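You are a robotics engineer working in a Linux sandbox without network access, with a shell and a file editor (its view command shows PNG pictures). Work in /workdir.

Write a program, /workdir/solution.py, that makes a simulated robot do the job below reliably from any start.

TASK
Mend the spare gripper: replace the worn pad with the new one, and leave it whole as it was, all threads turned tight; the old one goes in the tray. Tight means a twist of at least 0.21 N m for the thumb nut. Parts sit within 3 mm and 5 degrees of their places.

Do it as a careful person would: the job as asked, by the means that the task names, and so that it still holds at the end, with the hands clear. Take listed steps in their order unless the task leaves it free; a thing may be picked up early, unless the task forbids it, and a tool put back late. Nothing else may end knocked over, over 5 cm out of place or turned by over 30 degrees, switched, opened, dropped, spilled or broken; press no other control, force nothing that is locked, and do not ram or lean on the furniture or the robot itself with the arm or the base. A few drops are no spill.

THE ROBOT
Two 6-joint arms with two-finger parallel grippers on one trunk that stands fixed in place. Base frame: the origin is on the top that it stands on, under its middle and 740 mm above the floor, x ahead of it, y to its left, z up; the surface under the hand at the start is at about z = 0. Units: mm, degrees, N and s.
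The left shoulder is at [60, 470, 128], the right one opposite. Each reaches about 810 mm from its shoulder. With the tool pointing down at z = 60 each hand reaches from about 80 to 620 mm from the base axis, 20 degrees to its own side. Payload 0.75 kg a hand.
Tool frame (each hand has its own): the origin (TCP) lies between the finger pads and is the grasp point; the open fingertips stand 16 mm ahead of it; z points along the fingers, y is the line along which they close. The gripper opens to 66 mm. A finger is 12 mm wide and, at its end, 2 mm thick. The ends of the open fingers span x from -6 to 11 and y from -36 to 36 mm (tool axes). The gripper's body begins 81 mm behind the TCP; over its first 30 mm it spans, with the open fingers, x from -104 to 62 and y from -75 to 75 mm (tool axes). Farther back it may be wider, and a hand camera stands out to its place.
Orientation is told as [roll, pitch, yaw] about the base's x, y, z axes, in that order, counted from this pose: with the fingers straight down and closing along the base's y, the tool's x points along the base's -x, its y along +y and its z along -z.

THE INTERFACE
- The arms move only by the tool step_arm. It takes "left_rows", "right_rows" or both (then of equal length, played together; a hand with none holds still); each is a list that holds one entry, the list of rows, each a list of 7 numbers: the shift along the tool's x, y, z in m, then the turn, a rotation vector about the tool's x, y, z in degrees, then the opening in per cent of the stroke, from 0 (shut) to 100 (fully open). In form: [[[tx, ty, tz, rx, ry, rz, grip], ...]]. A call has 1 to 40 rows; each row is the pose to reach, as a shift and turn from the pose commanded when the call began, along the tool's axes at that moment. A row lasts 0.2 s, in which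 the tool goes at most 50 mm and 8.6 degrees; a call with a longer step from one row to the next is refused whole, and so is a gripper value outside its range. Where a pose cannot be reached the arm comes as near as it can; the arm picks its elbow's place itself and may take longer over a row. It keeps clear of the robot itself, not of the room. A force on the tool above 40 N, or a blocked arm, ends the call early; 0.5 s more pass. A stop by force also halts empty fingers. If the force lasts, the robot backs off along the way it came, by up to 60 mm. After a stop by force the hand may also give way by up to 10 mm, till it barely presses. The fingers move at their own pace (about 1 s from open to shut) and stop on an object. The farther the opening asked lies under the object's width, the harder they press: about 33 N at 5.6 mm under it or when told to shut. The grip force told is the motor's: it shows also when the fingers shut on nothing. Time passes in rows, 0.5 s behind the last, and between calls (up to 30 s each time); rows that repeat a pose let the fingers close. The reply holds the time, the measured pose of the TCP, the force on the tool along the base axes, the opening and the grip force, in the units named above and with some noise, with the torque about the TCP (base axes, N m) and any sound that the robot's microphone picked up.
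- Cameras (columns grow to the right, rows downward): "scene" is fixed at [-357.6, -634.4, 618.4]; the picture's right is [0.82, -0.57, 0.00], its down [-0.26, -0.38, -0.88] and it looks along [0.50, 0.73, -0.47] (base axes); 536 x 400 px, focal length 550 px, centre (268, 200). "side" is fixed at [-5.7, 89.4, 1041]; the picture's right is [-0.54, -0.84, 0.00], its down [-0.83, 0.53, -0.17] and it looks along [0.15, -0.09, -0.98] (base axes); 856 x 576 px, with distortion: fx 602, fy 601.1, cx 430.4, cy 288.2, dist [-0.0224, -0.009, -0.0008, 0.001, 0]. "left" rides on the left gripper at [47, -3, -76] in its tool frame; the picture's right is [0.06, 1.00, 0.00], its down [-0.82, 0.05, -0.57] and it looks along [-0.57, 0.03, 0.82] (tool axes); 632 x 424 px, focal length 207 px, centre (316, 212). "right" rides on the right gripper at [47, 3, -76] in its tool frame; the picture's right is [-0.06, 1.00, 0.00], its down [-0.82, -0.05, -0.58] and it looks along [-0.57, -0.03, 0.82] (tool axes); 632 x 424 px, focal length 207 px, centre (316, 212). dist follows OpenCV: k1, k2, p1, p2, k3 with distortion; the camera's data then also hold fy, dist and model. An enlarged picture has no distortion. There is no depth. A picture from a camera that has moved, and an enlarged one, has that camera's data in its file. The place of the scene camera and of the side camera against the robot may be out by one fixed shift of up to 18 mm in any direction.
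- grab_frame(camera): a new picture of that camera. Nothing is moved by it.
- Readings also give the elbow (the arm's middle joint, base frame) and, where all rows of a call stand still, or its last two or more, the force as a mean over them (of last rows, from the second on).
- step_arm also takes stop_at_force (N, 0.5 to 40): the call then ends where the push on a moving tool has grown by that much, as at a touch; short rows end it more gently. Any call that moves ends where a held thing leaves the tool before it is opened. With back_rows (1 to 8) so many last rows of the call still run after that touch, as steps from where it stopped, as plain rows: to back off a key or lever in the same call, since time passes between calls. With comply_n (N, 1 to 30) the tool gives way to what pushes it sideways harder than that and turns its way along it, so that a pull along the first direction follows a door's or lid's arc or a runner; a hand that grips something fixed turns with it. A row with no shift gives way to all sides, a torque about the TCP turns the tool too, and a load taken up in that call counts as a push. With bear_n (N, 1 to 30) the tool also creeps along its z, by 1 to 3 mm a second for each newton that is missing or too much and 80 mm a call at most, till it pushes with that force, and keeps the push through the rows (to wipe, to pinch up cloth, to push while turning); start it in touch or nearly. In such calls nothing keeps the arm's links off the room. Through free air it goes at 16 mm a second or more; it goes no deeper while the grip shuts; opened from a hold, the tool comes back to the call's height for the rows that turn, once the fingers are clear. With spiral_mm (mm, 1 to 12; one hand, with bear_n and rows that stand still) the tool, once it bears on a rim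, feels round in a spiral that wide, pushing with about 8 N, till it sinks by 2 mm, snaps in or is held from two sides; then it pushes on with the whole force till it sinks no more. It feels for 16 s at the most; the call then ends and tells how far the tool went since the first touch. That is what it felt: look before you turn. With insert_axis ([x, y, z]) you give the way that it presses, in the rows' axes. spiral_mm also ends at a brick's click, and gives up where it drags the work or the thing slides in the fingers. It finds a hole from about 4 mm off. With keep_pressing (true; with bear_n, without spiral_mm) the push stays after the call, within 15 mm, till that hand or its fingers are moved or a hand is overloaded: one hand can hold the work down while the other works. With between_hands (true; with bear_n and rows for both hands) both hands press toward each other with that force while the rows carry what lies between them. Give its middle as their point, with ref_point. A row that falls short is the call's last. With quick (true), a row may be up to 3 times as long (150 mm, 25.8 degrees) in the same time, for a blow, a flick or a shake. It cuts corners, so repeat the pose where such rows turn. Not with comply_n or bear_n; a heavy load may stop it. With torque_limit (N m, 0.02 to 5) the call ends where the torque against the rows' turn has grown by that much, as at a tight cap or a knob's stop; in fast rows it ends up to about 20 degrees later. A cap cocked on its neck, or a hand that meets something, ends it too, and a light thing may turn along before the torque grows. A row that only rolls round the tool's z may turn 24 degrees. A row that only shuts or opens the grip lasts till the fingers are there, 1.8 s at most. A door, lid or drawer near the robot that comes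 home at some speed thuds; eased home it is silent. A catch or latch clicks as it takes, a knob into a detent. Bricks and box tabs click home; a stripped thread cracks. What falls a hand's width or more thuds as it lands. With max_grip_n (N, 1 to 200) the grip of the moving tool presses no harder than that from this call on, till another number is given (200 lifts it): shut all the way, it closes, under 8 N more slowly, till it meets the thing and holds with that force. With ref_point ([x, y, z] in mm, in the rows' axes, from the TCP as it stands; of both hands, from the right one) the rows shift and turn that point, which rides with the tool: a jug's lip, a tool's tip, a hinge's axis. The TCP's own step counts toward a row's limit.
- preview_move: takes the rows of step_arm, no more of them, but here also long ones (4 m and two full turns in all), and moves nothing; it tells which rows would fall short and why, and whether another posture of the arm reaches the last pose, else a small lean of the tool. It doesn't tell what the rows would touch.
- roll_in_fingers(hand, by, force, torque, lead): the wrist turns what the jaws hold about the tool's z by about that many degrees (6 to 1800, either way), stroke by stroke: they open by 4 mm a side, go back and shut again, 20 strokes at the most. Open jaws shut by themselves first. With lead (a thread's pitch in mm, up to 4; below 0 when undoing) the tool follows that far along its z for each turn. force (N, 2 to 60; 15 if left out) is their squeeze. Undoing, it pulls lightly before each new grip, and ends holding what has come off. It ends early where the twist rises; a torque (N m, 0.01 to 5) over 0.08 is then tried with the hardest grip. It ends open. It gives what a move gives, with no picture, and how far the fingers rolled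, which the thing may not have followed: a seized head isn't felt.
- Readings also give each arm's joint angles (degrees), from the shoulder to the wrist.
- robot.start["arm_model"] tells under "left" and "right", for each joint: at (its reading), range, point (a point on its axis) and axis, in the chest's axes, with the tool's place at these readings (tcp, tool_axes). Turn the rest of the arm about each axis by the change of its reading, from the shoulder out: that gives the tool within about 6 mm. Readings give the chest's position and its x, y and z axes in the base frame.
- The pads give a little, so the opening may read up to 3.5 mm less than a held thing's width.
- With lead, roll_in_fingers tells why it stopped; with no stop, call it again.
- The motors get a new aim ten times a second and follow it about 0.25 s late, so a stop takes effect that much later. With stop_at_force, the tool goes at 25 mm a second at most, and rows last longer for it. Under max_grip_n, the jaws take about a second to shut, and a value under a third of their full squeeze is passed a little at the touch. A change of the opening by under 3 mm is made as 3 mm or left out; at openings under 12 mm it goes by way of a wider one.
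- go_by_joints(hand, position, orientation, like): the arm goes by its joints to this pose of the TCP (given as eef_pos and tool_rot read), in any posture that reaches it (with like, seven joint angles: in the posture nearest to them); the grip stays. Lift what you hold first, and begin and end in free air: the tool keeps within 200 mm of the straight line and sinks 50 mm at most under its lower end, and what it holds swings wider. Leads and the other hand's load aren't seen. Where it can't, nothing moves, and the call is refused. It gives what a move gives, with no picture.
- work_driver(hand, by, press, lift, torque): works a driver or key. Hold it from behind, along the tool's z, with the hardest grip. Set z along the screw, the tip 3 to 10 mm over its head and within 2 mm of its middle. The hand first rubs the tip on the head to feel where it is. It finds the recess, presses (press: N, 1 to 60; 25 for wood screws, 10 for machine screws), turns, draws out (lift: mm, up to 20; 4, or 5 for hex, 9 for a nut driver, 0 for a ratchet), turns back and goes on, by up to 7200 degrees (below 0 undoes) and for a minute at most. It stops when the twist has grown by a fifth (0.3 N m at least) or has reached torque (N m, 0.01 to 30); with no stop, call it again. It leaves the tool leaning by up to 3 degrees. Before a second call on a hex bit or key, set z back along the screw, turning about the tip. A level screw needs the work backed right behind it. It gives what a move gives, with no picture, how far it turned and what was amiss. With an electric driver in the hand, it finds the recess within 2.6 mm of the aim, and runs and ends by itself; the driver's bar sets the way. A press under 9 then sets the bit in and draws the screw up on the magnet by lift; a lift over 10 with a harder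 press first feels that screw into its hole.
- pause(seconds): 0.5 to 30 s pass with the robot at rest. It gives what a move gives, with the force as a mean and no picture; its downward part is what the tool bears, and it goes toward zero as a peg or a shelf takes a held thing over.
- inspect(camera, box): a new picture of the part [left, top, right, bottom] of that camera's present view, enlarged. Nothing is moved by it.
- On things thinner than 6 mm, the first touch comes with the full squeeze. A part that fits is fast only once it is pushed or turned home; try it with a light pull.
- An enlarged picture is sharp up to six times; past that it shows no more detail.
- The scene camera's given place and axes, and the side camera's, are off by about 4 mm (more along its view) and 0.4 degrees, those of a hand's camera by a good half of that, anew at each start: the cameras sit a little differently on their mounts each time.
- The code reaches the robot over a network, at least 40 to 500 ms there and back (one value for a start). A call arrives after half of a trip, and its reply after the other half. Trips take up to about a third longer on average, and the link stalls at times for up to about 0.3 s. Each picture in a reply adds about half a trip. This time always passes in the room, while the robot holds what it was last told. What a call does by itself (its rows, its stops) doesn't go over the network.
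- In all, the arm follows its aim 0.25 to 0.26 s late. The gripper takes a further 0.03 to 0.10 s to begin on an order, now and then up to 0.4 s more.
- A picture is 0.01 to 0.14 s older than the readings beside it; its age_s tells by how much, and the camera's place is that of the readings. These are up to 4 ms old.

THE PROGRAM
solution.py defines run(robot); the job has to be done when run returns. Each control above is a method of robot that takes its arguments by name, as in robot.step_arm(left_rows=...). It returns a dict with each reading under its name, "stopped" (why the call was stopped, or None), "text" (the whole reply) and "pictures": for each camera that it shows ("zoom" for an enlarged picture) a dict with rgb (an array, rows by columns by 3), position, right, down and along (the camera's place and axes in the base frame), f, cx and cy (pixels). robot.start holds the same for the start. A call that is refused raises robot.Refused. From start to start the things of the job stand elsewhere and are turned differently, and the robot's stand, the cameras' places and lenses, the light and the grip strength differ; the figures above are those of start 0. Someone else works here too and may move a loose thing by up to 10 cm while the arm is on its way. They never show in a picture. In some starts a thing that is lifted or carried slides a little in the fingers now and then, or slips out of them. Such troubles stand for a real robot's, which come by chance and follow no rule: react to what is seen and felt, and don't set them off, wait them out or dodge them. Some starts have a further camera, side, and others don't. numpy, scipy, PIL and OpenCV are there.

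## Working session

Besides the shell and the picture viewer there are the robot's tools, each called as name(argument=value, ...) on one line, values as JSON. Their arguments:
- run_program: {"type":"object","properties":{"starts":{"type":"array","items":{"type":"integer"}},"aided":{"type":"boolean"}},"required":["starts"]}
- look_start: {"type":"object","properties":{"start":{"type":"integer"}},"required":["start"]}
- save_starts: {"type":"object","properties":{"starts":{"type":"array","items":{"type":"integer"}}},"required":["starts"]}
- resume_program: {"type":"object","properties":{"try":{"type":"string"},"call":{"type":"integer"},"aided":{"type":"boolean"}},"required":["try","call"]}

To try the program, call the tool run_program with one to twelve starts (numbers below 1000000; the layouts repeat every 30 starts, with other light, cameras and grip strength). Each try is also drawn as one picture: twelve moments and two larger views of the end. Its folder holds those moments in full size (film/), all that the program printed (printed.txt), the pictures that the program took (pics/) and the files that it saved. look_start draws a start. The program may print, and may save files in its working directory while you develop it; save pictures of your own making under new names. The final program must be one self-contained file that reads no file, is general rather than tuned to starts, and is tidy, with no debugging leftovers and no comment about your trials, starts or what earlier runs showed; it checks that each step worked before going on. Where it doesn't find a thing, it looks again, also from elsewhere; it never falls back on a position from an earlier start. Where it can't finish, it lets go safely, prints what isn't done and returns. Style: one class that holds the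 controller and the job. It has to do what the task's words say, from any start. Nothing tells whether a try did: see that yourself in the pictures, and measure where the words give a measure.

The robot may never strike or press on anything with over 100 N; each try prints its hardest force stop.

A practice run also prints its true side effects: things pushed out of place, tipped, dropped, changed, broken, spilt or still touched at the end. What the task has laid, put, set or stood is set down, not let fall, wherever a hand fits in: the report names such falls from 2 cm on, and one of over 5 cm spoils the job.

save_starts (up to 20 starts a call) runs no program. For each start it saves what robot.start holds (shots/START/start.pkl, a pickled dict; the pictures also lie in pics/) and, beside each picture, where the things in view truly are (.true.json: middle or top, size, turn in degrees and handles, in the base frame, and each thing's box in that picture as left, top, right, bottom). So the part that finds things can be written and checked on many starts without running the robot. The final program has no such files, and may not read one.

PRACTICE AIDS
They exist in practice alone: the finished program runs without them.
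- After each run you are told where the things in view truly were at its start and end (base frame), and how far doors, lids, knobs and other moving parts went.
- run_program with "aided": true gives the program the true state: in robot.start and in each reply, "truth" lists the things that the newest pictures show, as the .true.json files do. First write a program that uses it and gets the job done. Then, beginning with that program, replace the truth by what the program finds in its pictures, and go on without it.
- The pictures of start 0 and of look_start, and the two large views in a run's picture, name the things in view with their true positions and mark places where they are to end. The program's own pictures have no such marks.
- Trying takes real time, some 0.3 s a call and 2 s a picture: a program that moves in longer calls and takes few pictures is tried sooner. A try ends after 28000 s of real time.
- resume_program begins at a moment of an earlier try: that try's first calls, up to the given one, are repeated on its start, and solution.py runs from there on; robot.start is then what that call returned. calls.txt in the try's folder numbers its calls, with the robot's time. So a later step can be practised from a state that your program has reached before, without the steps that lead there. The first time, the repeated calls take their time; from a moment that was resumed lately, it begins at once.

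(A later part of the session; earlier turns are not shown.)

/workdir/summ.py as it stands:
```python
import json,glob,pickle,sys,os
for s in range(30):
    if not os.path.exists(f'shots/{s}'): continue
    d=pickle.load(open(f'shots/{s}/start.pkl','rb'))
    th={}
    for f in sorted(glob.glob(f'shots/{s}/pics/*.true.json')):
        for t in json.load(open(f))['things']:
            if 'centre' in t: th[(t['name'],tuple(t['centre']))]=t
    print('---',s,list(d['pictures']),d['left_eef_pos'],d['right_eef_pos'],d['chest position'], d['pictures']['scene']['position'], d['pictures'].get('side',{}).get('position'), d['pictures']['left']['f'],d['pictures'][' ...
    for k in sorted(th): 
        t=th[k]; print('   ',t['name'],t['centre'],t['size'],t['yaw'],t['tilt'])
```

```bash
cd /workdir; python3 summ.py | sed -n '/--- 20/,$p'; python3 - <<'E'
import cv2,numpy as np,pickle
for cam in ['scene','side']:
  for part in range(2):
    ims=[]
    for s in range(part*15,part*15+15):
        d=pickle.load(open(f'shots/{s}/start.pkl','rb'))
        if cam in d['pictures']:
            im=d['pictures'][cam]['rgb'][:,:,::-1].copy()
        else: im=np.zeros((400,536,3),np.uint8)
        print(s,cam,im.shape)
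        im=cv2.resize(im,(536,400) if cam=='scene' else (594,400),interpolation=cv2.INTER_AREA)
        cv2.putText(im,str(s),(5,25),0,0.9,(0,255,255),2)
        ims.append(im)
    cv2.imwrite(f'pics/m_{cam}{part}.png',np.vstack([np.hstack(ims[i*3:i*3+3]) for i in range(5)]))
E
```

```text
--- 20 ['scene', 'right', 'left', 'side'] [312.8, 165.8, 264.1] [270.8, -99.2, 290.3] [-0.1, -0.1, 127.9] [-546.6  513.9  893.5] [ 191.8  -88.2 1013.8] 206.6 (424, 632, 3)
    finger pad [270.0, 124.0, 88.0] [33.0, 40.0, 52.0] 90.0 0
    leaflet [565.0, 114.0, 133.0] [420.0, 193.0, 265.0] -78.0 0
    new pad [184.0, 48.0, 26.0] [33.0, 40.0, 52.0] -61.0 0
    pad keeper [270.0, -22.0, 93.0] [64.0, 36.0, 10.0] -90.0 0
    pad keeper [270.0, 162.0, 93.0] [64.0, 36.0, 10.0] 90.0 0
    thumb nut [270.0, -28.0, 107.0] [30.0, 30.0, 18.0] -90.0 0
    thumb nut [270.0, 168.0, 107.0] [30.0, 30.0, 18.0] -90.0 0
    tray [335.0, -215.0, 15.0] [130.0, 110.0, 30.0] -81.0 0
    worn pad [270.0, 16.0, 88.0] [33.0, 40.0, 52.0] -90.0 0
--- 21 ['scene', 'right', 'left', 'side'] [304.1, 181.7, 307.6] [335.9, -105.0, 263.1] [0.0, 0.0, 128.1] [-222.5 -380.4  820.5] [-177.9  -29.8 1320.6] 206.6 (424, 632, 3)
    finger pad [270.0, 74.0, 88.0] [33.0, 40.0, 52.0] 90.0 0
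    leaflet [457.0, -12.0, 133.0] [420.0, 193.0, 265.0] -86.0 0
    new pad [125.0, 282.0, 26.0] [33.0, 40.0, 52.0] 20.0 0
    pad keeper [270.0, -72.0, 93.0] [64.0, 36.0, 10.0] -90.0 0
    pad keeper [270.0, 112.0, 93.0] [64.0, 36.0, 10.0] 90.0 0
    thumb nut [270.0, -78.0, 107.0] [30.0, 30.0, 18.0] -90.0 0
    thumb nut [270.0, 118.0, 107.0] [30.0, 30.0, 18.0] -90.0 0
    tray [268.0, -224.0, 15.0] [130.0, 110.0, 30.0] -88.0 0
    worn pad [270.0, -34.0, 88.0] [33.0, 40.0, 52.0] -90.0 0
--- 22 ['scene', 'right', 'left', 'side'] [317.3, 157.0, 263.4] [277.6, -76.7, 287.4] [-0.1, 0.1, 128.1] [-200.4  273.2  820.7] [-133.5 -253.6 1287.2] 206.6 (424, 632, 3)
    finger pad [220.0, 74.0, 88.0] [33.0, 40.0, 52.0] 90.0 0
    leaflet [466.0, -45.0, 133.0] [420.0, 193.0, 265.0] -78.0 0
    new pad [275.0, 224.0, 26.0] [33.0, 40.0, 52.0] -124.0 0
    pad keeper [220.0, -72.0, 93.0] [64.0, 36.0, 10.0] -90.0 0
    pad keeper [220.0, 112.0, 93.0] [64.0, 36.0, 10.0] 90.0 0
    thumb nut [220.0, -78.0, 107.0] [30.0, 30.0, 18.0] -90.0 0
    thumb nut [220.0, 118.0, 107.0] [30.0, 30.0, 18.0] -90.0 0
    tray [223.0, -275.0, 15.0] [130.0, 110.0, 30.0] -72.0 0
    worn pad [220.0, -34.0, 88.0] [33.0, 40.0, 52.0] -90.0 0
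--- 23 ['scene', 'right', 'left', 'side'] [291.5, 201.0, 299.0] [341.7, -85.5, 262.4] [0.0, -0.0, 128.0] [-609.2 -474.1  882.2] [-17.6 -32.8 984.9] 206.6 (424, 632, 3)
    finger pad [220.0, 74.0, 88.0] [33.0, 40.0, 52.0] 90.0 0
    leaflet [493.0, -7.0, 133.0] [420.0, 193.0, 265.0] -105.0 0
    new pad [254.0, 256.0, 26.0] [33.0, 40.0, 52.0] 156.0 0
    pad keeper [220.0, -72.0, 93.0] [64.0, 36.0, 10.0] -90.0 0
    pad keeper [220.0, 112.0, 93.0] [64.0, 36.0, 10.0] 90.0 0
    thumb nut [220.0, -78.0, 107.0] [30.0, 30.0, 18.0] -90.0 0
    thumb nut [220.0, 118.0, 107.0] [30.0, 30.0, 18.0] -90.0 0
    tray [256.0, -242.0, 15.0] [130.0, 110.0, 30.0] -112.0 0
    worn pad [220.0, -34.0, 88.0] [33.0, 40.0, 52.0] -90.0 0
--- 24 ['scene', 'right', 'left', 'side'] [336.3, 109.9, 263.1] [310.2, -169.0, 263.9] [0.1, 0.0, 128.1] [-338.1 -526.3  668.6] [  66.2  119.9 1035.3] 206.6 (424, 632, 3)
    finger pad [270.0, 74.0, 88.0] [33.0, 40.0, 52.0] 90.0 0
    leaflet [564.0, 56.0, 133.0] [420.0, 193.0, 265.0] -98.0 0
    new pad [353.0, -84.0, 26.0] [33.0, 40.0, 52.0] 173.0 0
    pad keeper [270.0, -72.0, 93.0] [64.0, 36.0, 10.0] -90.0 0
    pad keeper [270.0, 112.0, 93.0] [64.0, 36.0, 10.0] 90.0 0
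    thumb nut [270.0, -78.0, 107.0] [30.0, 30.0, 18.0] -90.0 0
    thumb nut [270.0, 118.0, 107.0] [30.0, 30.0, 18.0] -90.0 0
    tray [155.0, -234.0, 15.0] [130.0, 110.0, 30.0] -102.0 0
    worn pad [270.0, -34.0, 88.0] [33.0, 40.0, 52.0] -90.0 0
--- 25 ['scene', 'right', 'left', 'side'] [276.8, 83.2, 286.5] [323.9, -140.4, 263.7] [-0.0, -0.0, 128.1] [-150.6  388.   746.8] [ -68.4 -353.3 1269.7] 206.6 (424, 632, 3)
    finger pad [270.0, 24.0, 88.0] [33.0, 40.0, 52.0] 90.0 0
    leaflet [553.0, -78.0, 133.0] [420.0, 193.0, 265.0] -87.0 0
    new pad [200.0, 182.0, 26.0] [33.0, 40.0, 52.0] 144.0 0
    pad keeper [270.0, -122.0, 93.0] [64.0, 36.0, 10.0] -90.0 0
    pad keeper [270.0, 62.0, 93.0] [64.0, 36.0, 10.0] 90.0 0
    thumb nut [270.0, -128.0, 107.0] [30.0, 30.0, 18.0] -90.0 0
    thumb nut [270.0, 68.0, 107.0] [30.0, 30.0, 18.0] -90.0 0
    tray [190.0, -258.0, 15.0] [130.0, 110.0, 30.0] -99.0 0
    worn pad [270.0, -84.0, 88.0] [33.0, 40.0, 52.0] -90.0 0
--- 26 ['scene', 'right', 'left', 'side'] [324.7, 139.6, 263.6] [271.8, -95.6, 297.6] [0.2, -0.0, 127.9] [-128.5  386.9  754.6] [-129.1  -48.6 1299.1] 206.6 (424, 632, 3)
    finger pad [270.0, 74.0, 88.0] [33.0, 40.0, 52.0] 90.0 0
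    leaflet [560.0, -27.0, 133.0] [420.0, 193.0, 265.0] -83.0 0
    new pad [145.0, 111.0, 26.0] [33.0, 40.0, 52.0] -116.0 0
    pad keeper [270.0, -72.0, 93.0] [64.0, 36.0, 10.0] -90.0 0
    pad keeper [270.0, 112.0, 93.0] [64.0, 36.0, 10.0] 90.0 0
    thumb nut [270.0, -78.0, 107.0] [30.0, 30.0, 18.0] -90.0 0
    thumb nut [270.0, 118.0, 107.0] [30.0, 30.0, 18.0] -90.0 0
    tray [266.0, -256.0, 15.0] [130.0, 110.0, 30.0] -116.0 0
    worn pad [270.0, -34.0, 88.0] [33.0, 40.0, 52.0] -90.0 0
--- 27 ['scene', 'right', 'left', 'side'] [282.7, 214.2, 318.3] [274.1, -88.8, 301.0] [-0.0, -0.1, 127.9] [-296.4  456.8  749.4] [ -78.7 -180.3  995.1] 206.6 (424, 632, 3)
    finger pad [270.0, 74.0, 88.0] [33.0, 40.0, 52.0] 90.0 0
    leaflet [548.0, -53.0, 133.0] [420.0, 193.0, 265.0] -72.0 0
    new pad [273.0, 290.0, 26.0] [33.0, 40.0, 52.0] 121.0 0
    pad keeper [270.0, -72.0, 93.0] [64.0, 36.0, 10.0] -90.0 0
    pad keeper [270.0, 112.0, 93.0] [64.0, 36.0, 10.0] 90.0 0
    thumb nut [270.0, -78.0, 107.0] [30.0, 30.0, 18.0] -90.0 0
    thumb nut [270.0, 118.0, 107.0] [30.0, 30.0, 18.0] -90.0 0
    tray [139.0, -204.0, 15.0] [130.0, 110.0, 30.0] -52.0 0
    worn pad [270.0, -34.0, 88.0] [33.0, 40.0, 52.0] -90.0 0
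--- 28 ['scene', 'right', 'left', 'side'] [281.7, 63.6, 262.7] [329.6, -257.9, 264.8] [0.2, 0.1, 128.0] [-397.9  496.8  988.3] [-34.7 -63.2 974. ] 206.6 (424, 632, 3)
    finger pad [270.0, -26.0, 88.0] [33.0, 40.0, 52.0] 90.0 0
    leaflet [453.0, -207.0, 133.0] [420.0, 193.0, 265.0] -89.0 0
    new pad [214.0, 157.0, 26.0] [33.0, 40.0, 52.0] -88.0 0
    pad keeper [270.0, -172.0, 93.0] [64.0, 36.0, 10.0] -90.0 0
    pad keeper [270.0, 12.0, 93.0] [64.0, 36.0, 10.0] 90.0 0
    thumb nut [270.0, -178.0, 107.0] [30.0, 30.0, 18.0] -90.0 0
    thumb nut [270.0, 18.0, 107.0] [30.0, 30.0, 18.0] -90.0 0
    tray [240.0, -358.0, 15.0] [130.0, 110.0, 30.0] -86.0 0
    worn pad [270.0, -134.0, 88.0] [33.0, 40.0, 52.0] -90.0 0
--- 29 ['scene', 'right', 'left', 'side'] [375.2, 291.2, 264.5] [338.7, -96.1, 262.9] [0.2, 0.1, 128.2] [-232.7 -321.2  878.9] [ -93.4  380.6 1303.8] 206.6 (424, 632, 3)
    finger pad [270.0, 124.0, 88.0] [33.0, 40.0, 52.0] 90.0 0
    leaflet [551.0, 10.0, 133.0] [420.0, 193.0, 265.0] -93.0 0
    new pad [55.0, 100.0, 26.0] [33.0, 40.0, 52.0] -78.0 0
    pad keeper [270.0, -22.0, 93.0] [64.0, 36.0, 10.0] -90.0 0
    pad keeper [270.0, 162.0, 93.0] [64.0, 36.0, 10.0] 90.0 0
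    thumb nut [270.0, -28.0, 107.0] [30.0, 30.0, 18.0] -90.0 0
    thumb nut [270.0, 168.0, 107.0] [30.0, 30.0, 18.0] -90.0 0
    tray [213.0, -215.0, 15.0] [130.0, 110.0, 30.0] -91.0 0
    work gloves [602.0, 509.0, 13.0] [270.0, 161.0, 26.0] -102.0 0
    worn pad [270.0, 16.0, 88.0] [33.0, 40.0, 52.0] -90.0 0
0 scene (400, 536, 3)
1 scene (400, 536, 3)
2 scene (400, 536, 3)
3 scene (400, 536, 3)
4 scene (400, 536, 3)
5 scene (400, 536, 3)
6 scene (400, 536, 3)
7 scene (400, 536, 3)
8 scene (400, 536, 3)
9 scene (400, 536, 3)
10 scene (400, 536, 3)
11 scene (400, 536, 3)
12 scene (400, 536, 3)
13 scene (400, 536, 3)
14 scene (400, 536, 3)
15 scene (400, 536, 3)
16 scene (400, 536, 3)
17 scene (400, 536, 3)
18 scene (400, 536, 3)
19 scene (400, 536, 3)
20 scene (400, 536, 3)
21 scene (400, 536, 3)
22 scene (400, 536, 3)
23 scene (400, 536, 3)
24 scene (400, 536, 3)
25 scene (400, 536, 3)
26 scene (400, 536, 3)
27 scene (400, 536, 3)
28 scene (400, 536, 3)
29 scene (400, 536, 3)
0 side (576, 856, 3)
1 side (576, 856, 3)
2 side (576, 856, 3)
3 side (576, 856, 3)
4 side (576, 856, 3)
5 side (576, 856, 3)
6 side (576, 856, 3)
7 side (576, 856, 3)
8 side (576, 856, 3)
9 side (576, 856, 3)
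10 side (576, 856, 3)
11 side (576, 856, 3)
12 side (576, 856, 3)
13 side (576, 856, 3)
14 side (576, 856, 3)
15 side (576, 856, 3)
16 side (576, 856, 3)
17 side (576, 856, 3)
18 side (576, 856, 3)
19 side (576, 856, 3)
20 side (576, 856, 3)
21 side (576, 856, 3)
22 side (576, 856, 3)
23 side (576, 856, 3)
24 side (576, 856, 3)
25 side (576, 856, 3)
26 side (576, 856, 3)
27 side (576, 856, 3)
28 side (576, 856, 3)
29 side (576, 856, 3)
```

View /workdir/pics/m_scene0.png

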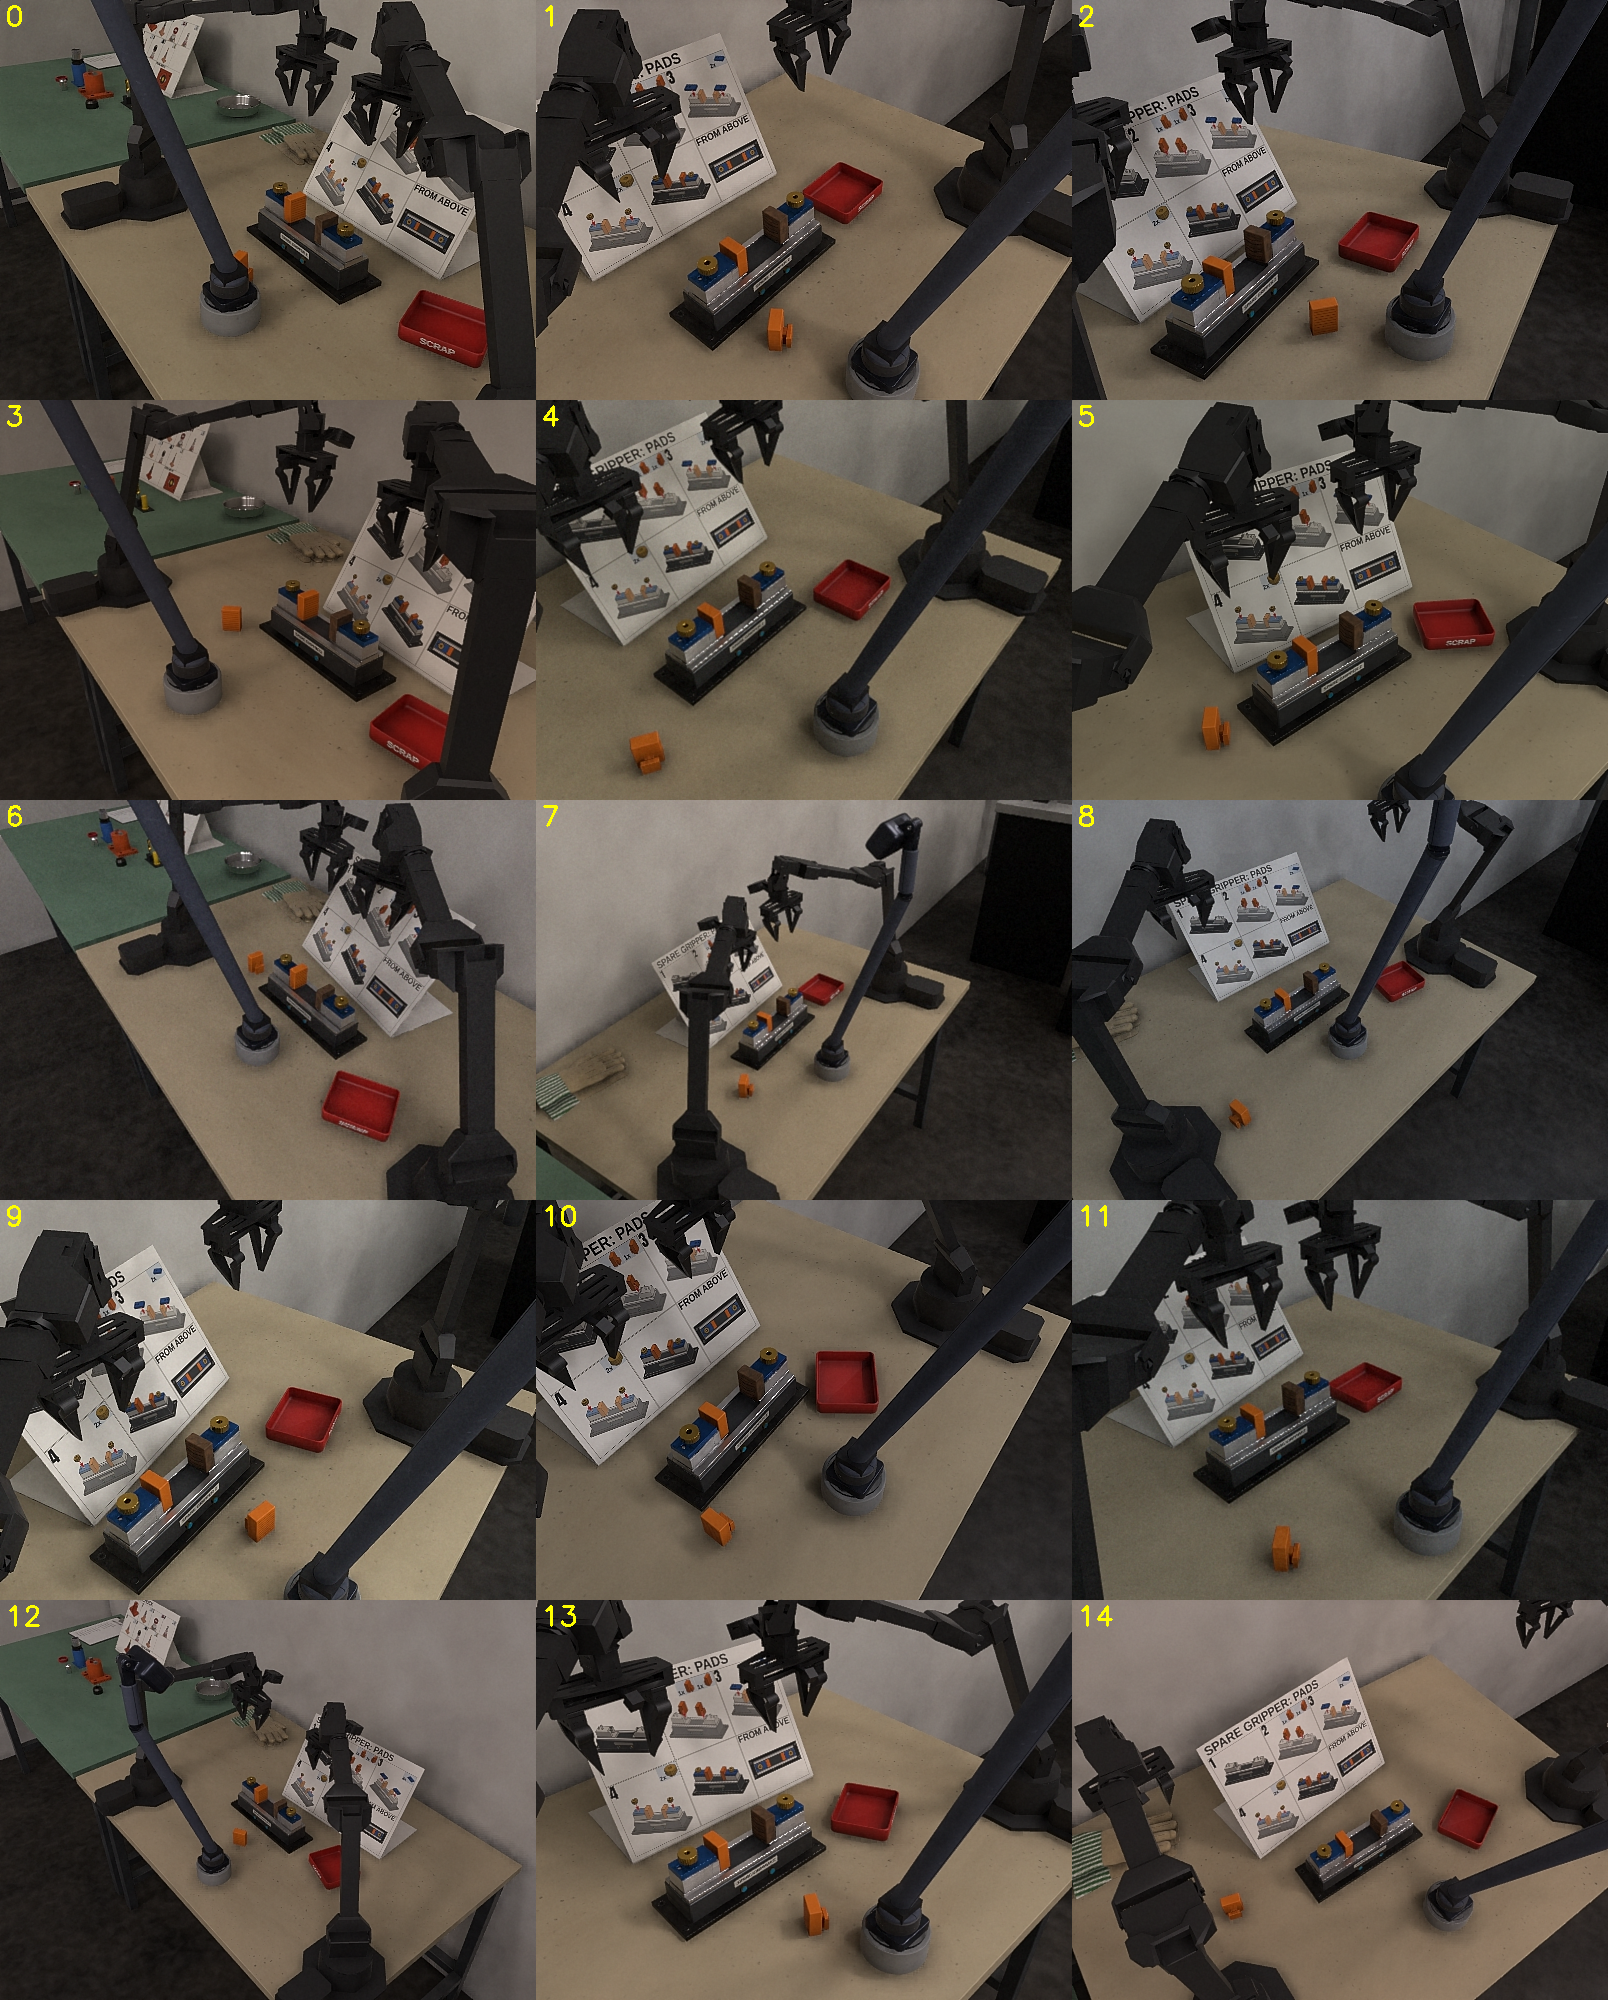

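View /workdir/pics/m_side1.png

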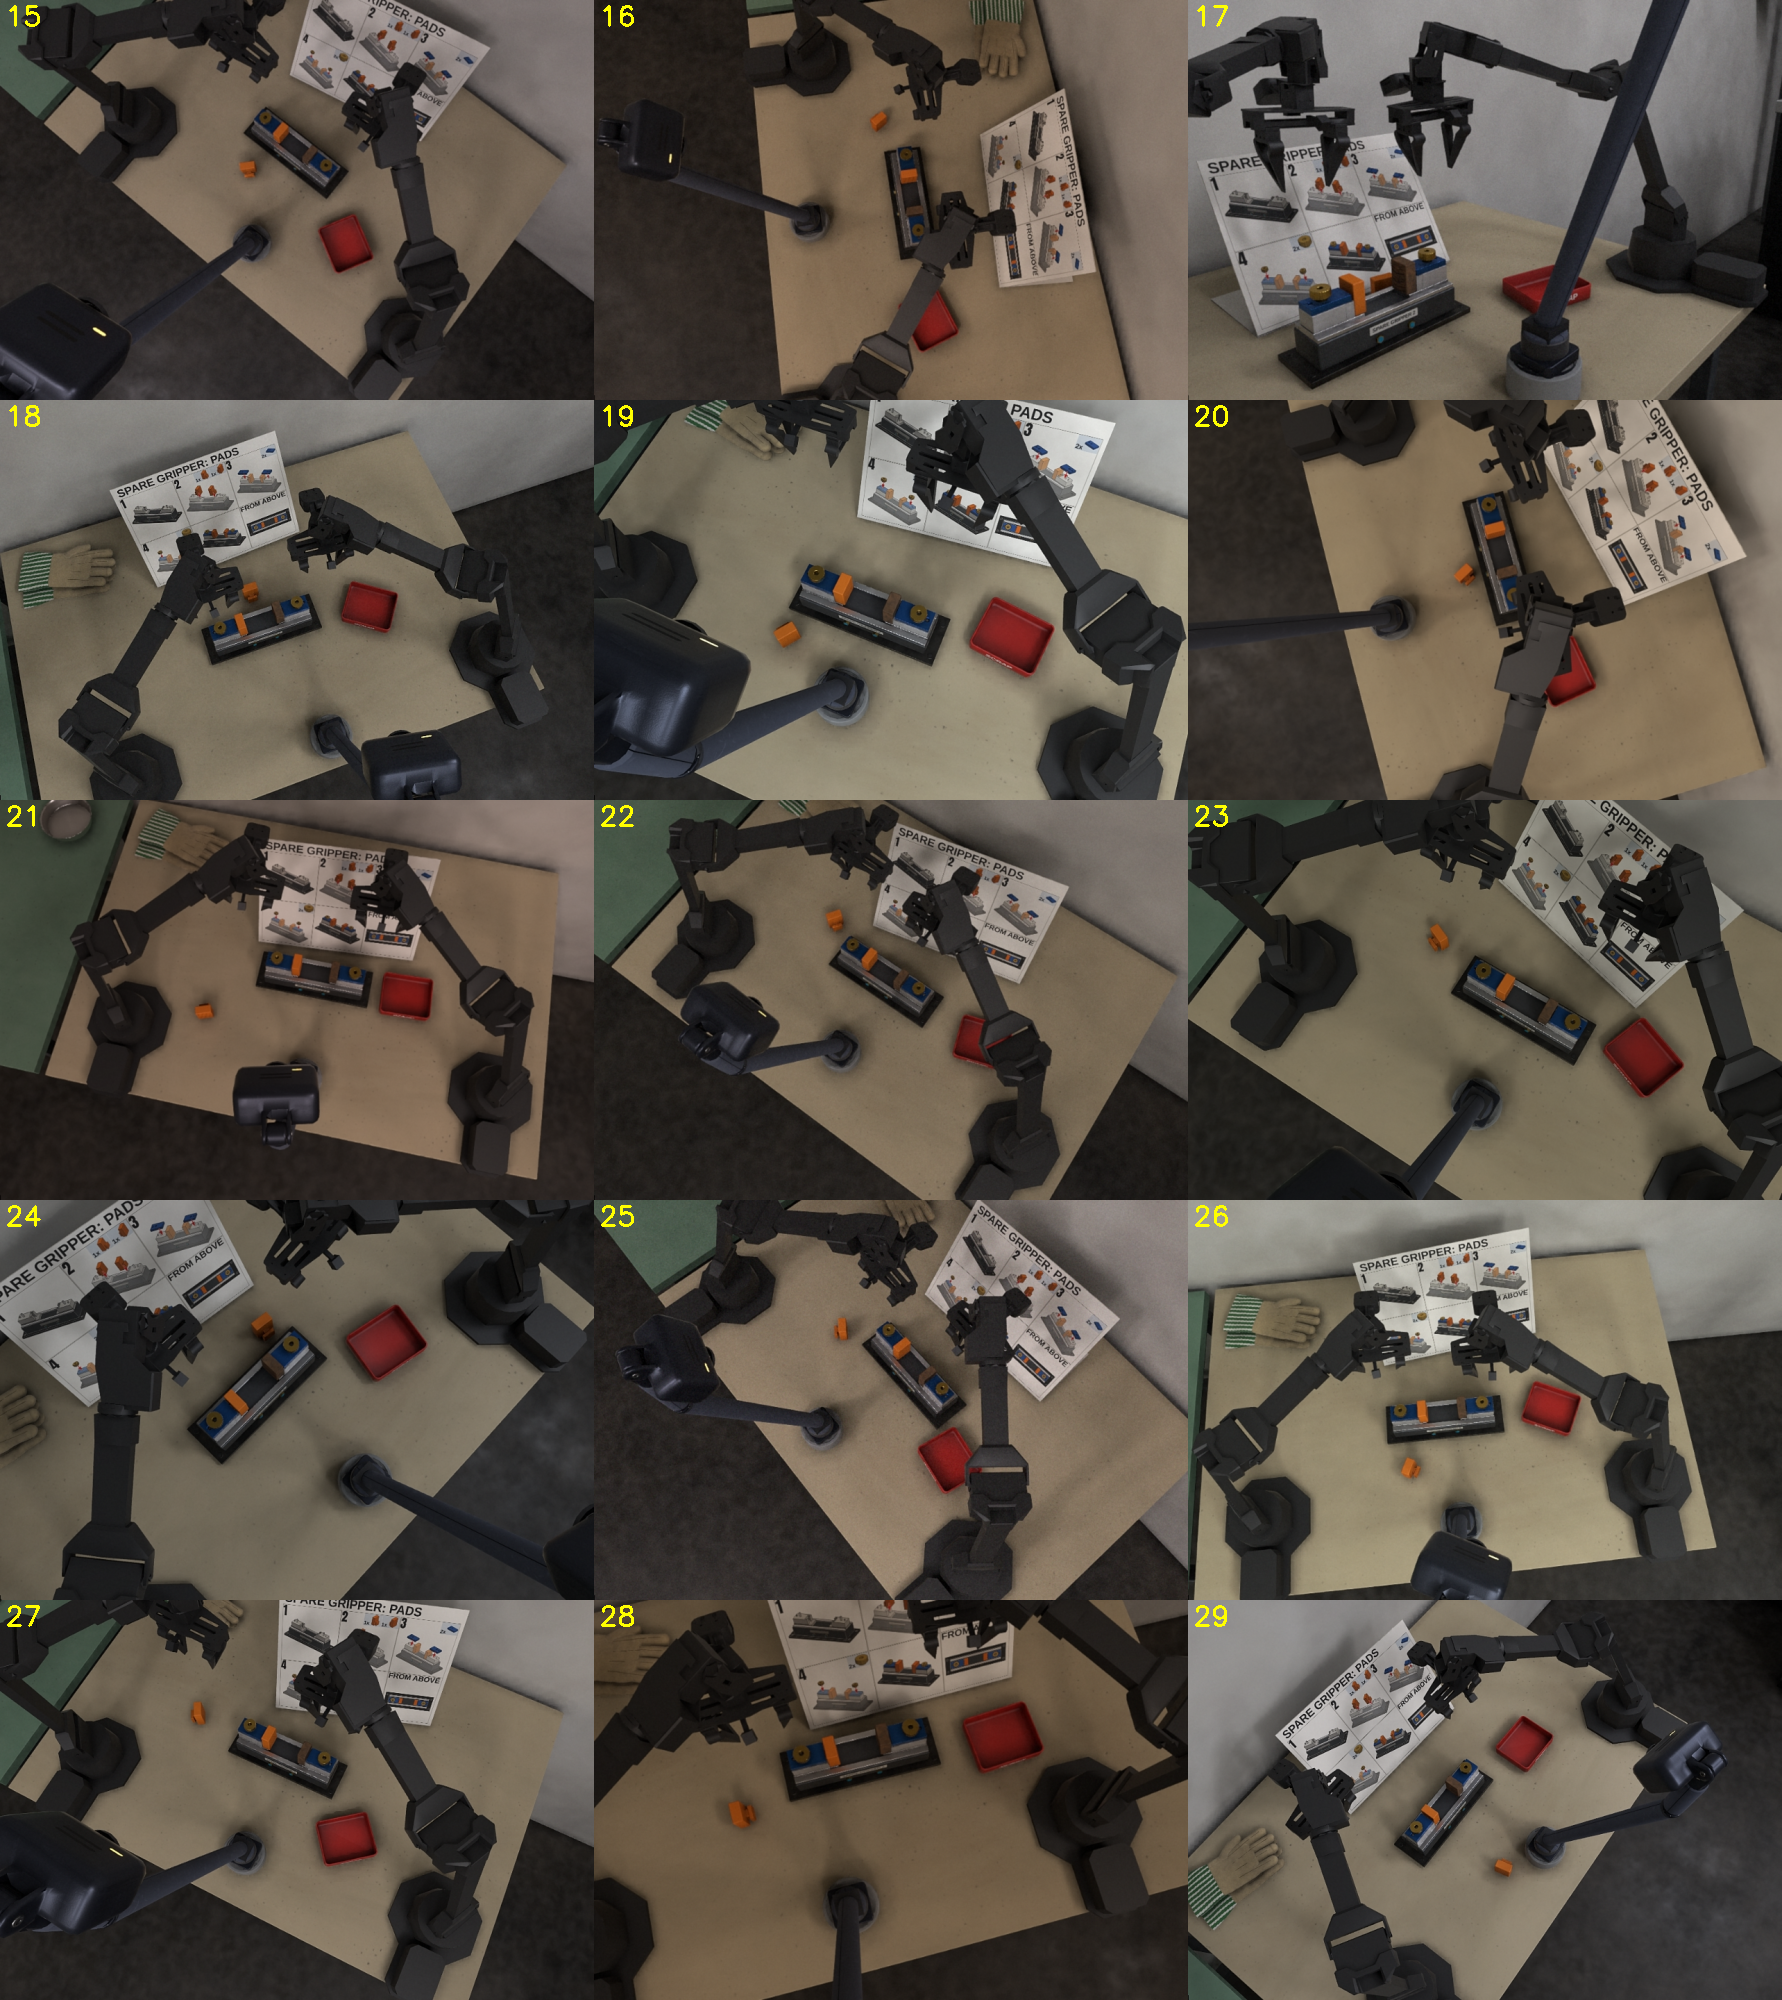

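```bash
cd /workdir; cat > solution.py <<'E'
import numpy as np, cv2, pickle
from scipy.spatial.transform import Rotation as Rot
R0=np.diag([-1.,1,-1])
def rpy(a): return Rot.from_euler('xyz',a,degrees=True).as_matrix()@R0
def proj(p,X):
    d=np.array(X,float)-p['position']
    return np.array([d@p['right'],d@p['down']])/(d@p['along'])*p['f']+[p['cx'],p['cy']]
def run(robot):
    st=robot.start
    T={t['name']+(str(int(t['centre'][1]))if t['name'] in('thumb nut','pad keeper') else ''):t for t in st['truth'] if 'centre' in t} if isinstance(st['truth'],list) else st['truth']
    print(st['truth'])
    def zoom(cam,X,h,name):
        p=st['pictures'][cam]; u,v=proj(p,X)
        r=robot.inspect(camera=cam,box=[int(u-h*1.4),int(v-h),int(u+h*1.4),int(v+h)])
        z=r['pictures']['zoom']; print(name,{k:(v.shape if k=='rgb' else v) for k,v in z.items()}); print(r['text'])
        cv2.imwrite(name+'.png',z['rgb'][:,:,::-1])
    L=np.array(T['leaflet']['centre'])
    zoom('scene',L+[-40,0,0],80,'leaf')
    zoom('side',L+[-40,0,0],80,'leafs')
    zoom('scene',T['new pad']['centre'],24,'new')
    zoom('side',T['new pad']['centre'],24,'news')
    zoom('scene',np.array(T['worn pad']['centre'])+[0,-25,0],32,'worn')
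    zoom('side',np.array(T['worn pad']['centre'])+[0,-25,0],32,'worns')
E
```

```text
(no output)
```

run_program(starts=[14], aided=true)

```text
start 14: the program ran to its end; ended at 1 s after 6 calls; force stops 0; side effects: none; picture: runs/003_start14/film.png
truly, at the start (base frame, mm): finger pad middle [220.0, 124.0, 88.0], turned 90.0 degrees; pad keeper middle [220.0, 162.0, 93.0], turned 90.0 degrees; new pad middle [260.0, 379.0, 26.0], turned 164.0 degrees; pad keeper middle [220.0, -22.0, 93.0], turned -90.0 degrees; thumb nut middle [220.0, 168.0, 107.0], turned -90.0 degrees; thumb nut middle [220.0, -28.0, 107.0], turned -90.0 degrees; worn pad middle [220.0, 16.0, 88.0], turned -90.0 degrees; scrap tray top [139.0, -194.0, 4.0], turned -65.0 degrees; work gloves middle [552.0, 509.0, 13.0], turned -102.0 degrees; leaflet middle [464.0, 77.0, 133.0], turned -82.0 degrees; tray middle [139.0, -194.0, 15.0], turned -65.0 degrees
truly, at the end (base frame, mm): finger pad middle [220.0, 124.0, 88.0], turned 90.0 degrees; pad keeper middle [220.0, 162.0, 93.0], turned 90.0 degrees; new pad middle [260.0, 379.0, 26.0], turned 164.0 degrees; pad keeper middle [220.0, -22.0, 93.0], turned -90.0 degrees; thumb nut middle [220.0, 168.0, 107.0], turned -90.0 degrees; thumb nut middle [220.0, -28.0, 107.0], turned -90.0 degrees; worn pad middle [220.0, 16.0, 88.0], turned -90.0 degrees; scrap tray top [139.0, -194.0, 4.0], turned -65.0 degrees; work gloves middle [552.0, 509.0, 13.0], turned -102.0 degrees; leaflet middle [464.0, 77.0, 133.0], turned -82.0 degrees; tray middle [139.0, -194.0, 15.0], turned -65.0 degrees
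, 116.0]}, {'name': 'worn pad', 'centre': [220.0, 16.0, 88.0], 'size': [33.0, 40.0, 52.0], 'yaw': -90.0, 'tilt': 0, 'foot_top_z': [62.0, 114.0]}, {'name': 'scrap tray', 'top': [139.0, -194.0, 4.0], 'size': [124.0, 104.0], 'yaw': -65.0}, {'name': 'work gloves', 'centre': [552.0, 509.0, 13.0], 'size': [270.0, 161.0, 26.0], 'yaw': -102.0, 'tilt': 0, 'foot_top_z': [0.0, 26.0]}, {'name': 'leaflet', 'centre': [464.0, 77.0, 133.0], 'size': [420.0, 193.0, 265.0], 'yaw': -82.0, 'tilt': 0, 'foot_top_z': [0.0, 265.0]}, {'name': 'tray', 'centre': [139.0, -194.0, 15.0], 'size': [130.0, 110.0, 30.0], 'yaw': -65.0, 'tilt': 0, 'foot_top_z': [0.0, 30.0]}]
leaf {'position': array([-185.2,  414.4,  982.7]), 'right': array([-0.5774, -0.8164,  0.    ]), 'down': array([-0.6675,  0.4721, -0.5758]), 'along': array([ 0.4701, -0.3325, -0.8176]), 'f': 1122.5, 'cx': 347.0, 'cy': 279.0, 'age_s': 0.026, 'rgb': (400, 536, 3)}
2.39 times; it has an f, cx and cy of its own
leafs {'position': array([-207.5, -195.9, 1445.5]), 'right': array([ 0.6298, -0.7767,  0.    ]), 'down': array([-0.7318, -0.5934, -0.3351]), 'along': array([ 0.2603,  0.2111, -0.9422]), 'f': 2638.2, 'cx': 92.2, 'cy': 622.0, 'age_s': 0.029, 'rgb': (575, 856, 3)}
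3.58 times; it has an f, cx and cy of its own
new {'position': array([-185.2,  414.4,  982.7]), 'right': array([-0.5774, -0.8164,  0.    ]), 'down': array([-0.6675,  0.4721, -0.5758]), 'along': array([ 0.4701, -0.3325, -0.8176]), 'f': 3752.7, 'cx': 1128.0, 'cy': -680.0, 'age_s': 0.036, 'rgb': (400, 536, 3)}
8.00 times; it has an f, cx and cy of its own
news {'position': array([-207.5, -195.9, 1445.5]), 'right': array([ 0.6298, -0.7767,  0.    ]), 'down': array([-0.7318, -0.5934, -0.3351]), 'along': array([ 0.2603,  0.2111, -0.9422]), 'f': 8804.5, 'cx': 1281.9, 'cy': 1451.0, 'age_s': 0.052, 'rgb': (575, 856, 3)}
11.95 times; it has an f, cx and cy of its own
worn {'position': array([-185.2,  414.4,  982.7]), 'right': array([-0.5774, -0.8164,  0.    ]), 'down': array([-0.6675,  0.4721, -0.5758]), 'along': array([ 0.4701, -0.3325, -0.8176]), 'f': 2793.7, 'cx': -23.8, 'cy': 86.8, 'age_s': 0.046, 'rgb': (400, 536, 3)}
5.96 times; it has an f, cx and cy of its own
worns {'position': array([-207.5, -195.9, 1445.5]), 'right': array([ 0.6298, -0.7767,  0.    ]), 'down': array([-0.7318, -0.5934, -0.3351]), 'along': array([ 0.2603,  0.2111, -0.9422]), 'f': 6609.0, 'cx': -142.6, 'cy': 145.5, 'age_s': 0.038, 'rgb': (575, 856, 3)}
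8.97 times; it has an f, cx and cy of its own
```

```bash
cd /workdir; ls -R runs | head -60; cat runs/003_start14/calls.txt
```

```text
runs:
003_start14

runs/003_start14:
calls.txt
film
film.png
leaf.png
leafs.png
new.png
news.png
pics
printed.txt
solution.py
worn.png
worns.png

runs/003_start14/film:
00_0s.png
01_0s.png
02_0s.png
03_0s.png
04_0s.png
05_0s.png
06_1s.png
07_1s.png
08_1s.png
09_1s.png
10_1s.png
11_1s.png

runs/003_start14/pics:
000_left.json
000_left.png
000_right.json
000_right.png
000_scene.json
000_scene.png
000_side.json
000_side.png
001_zoom.json
001_zoom.png
002_zoom.json
002_zoom.png
003_zoom.json
003_zoom.png
004_zoom.json
004_zoom.png
005_zoom.json
005_zoom.png
006_zoom.json
006_zoom.png
1 0.1 s inspect
2 0.2 s inspect
3 0.3 s inspect
4 0.4 s inspect
5 0.5 s inspect
6 0.6 s inspect
```

```bash
cd /workdir; cat > mont.py <<'E'
import cv2,sys,numpy as np
# mont.py out cols width files...
out,cols,w=sys.argv[1],int(sys.argv[2]),int(sys.argv[3])
ims=[cv2.imread(f) for f in sys.argv[4:]]
h=max(int(i.shape[0]*w/i.shape[1]) for i in ims)
o=[]
for f,i in zip(sys.argv[4:],ims):
    r=cv2.resize(i,(w,int(i.shape[0]*w/i.shape[1])),interpolation=cv2.INTER_AREA if w<i.shape[1] else cv2.INTER_CUBIC)
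    c=np.zeros((h,w,3),np.uint8); c[:r.shape[0]]=r
    cv2.putText(c,f.split('/')[-1][:-4],(4,16),0,0.55,(0,255,255),1); o.append(c)
while len(o)%cols: o.append(np.zeros((h,w,3),np.uint8))
cv2.imwrite(out,np.vstack([np.hstack(o[i:i+cols]) for i in range(0,len(o),cols)]))
E
R=runs/003_start14; python3 mont.py pics/a.png 2 856 $R/leaf.png $R/leafs.png $R/new.png $R/news.png $R/worn.png $R/worns.png
```

```text
(no output)
```

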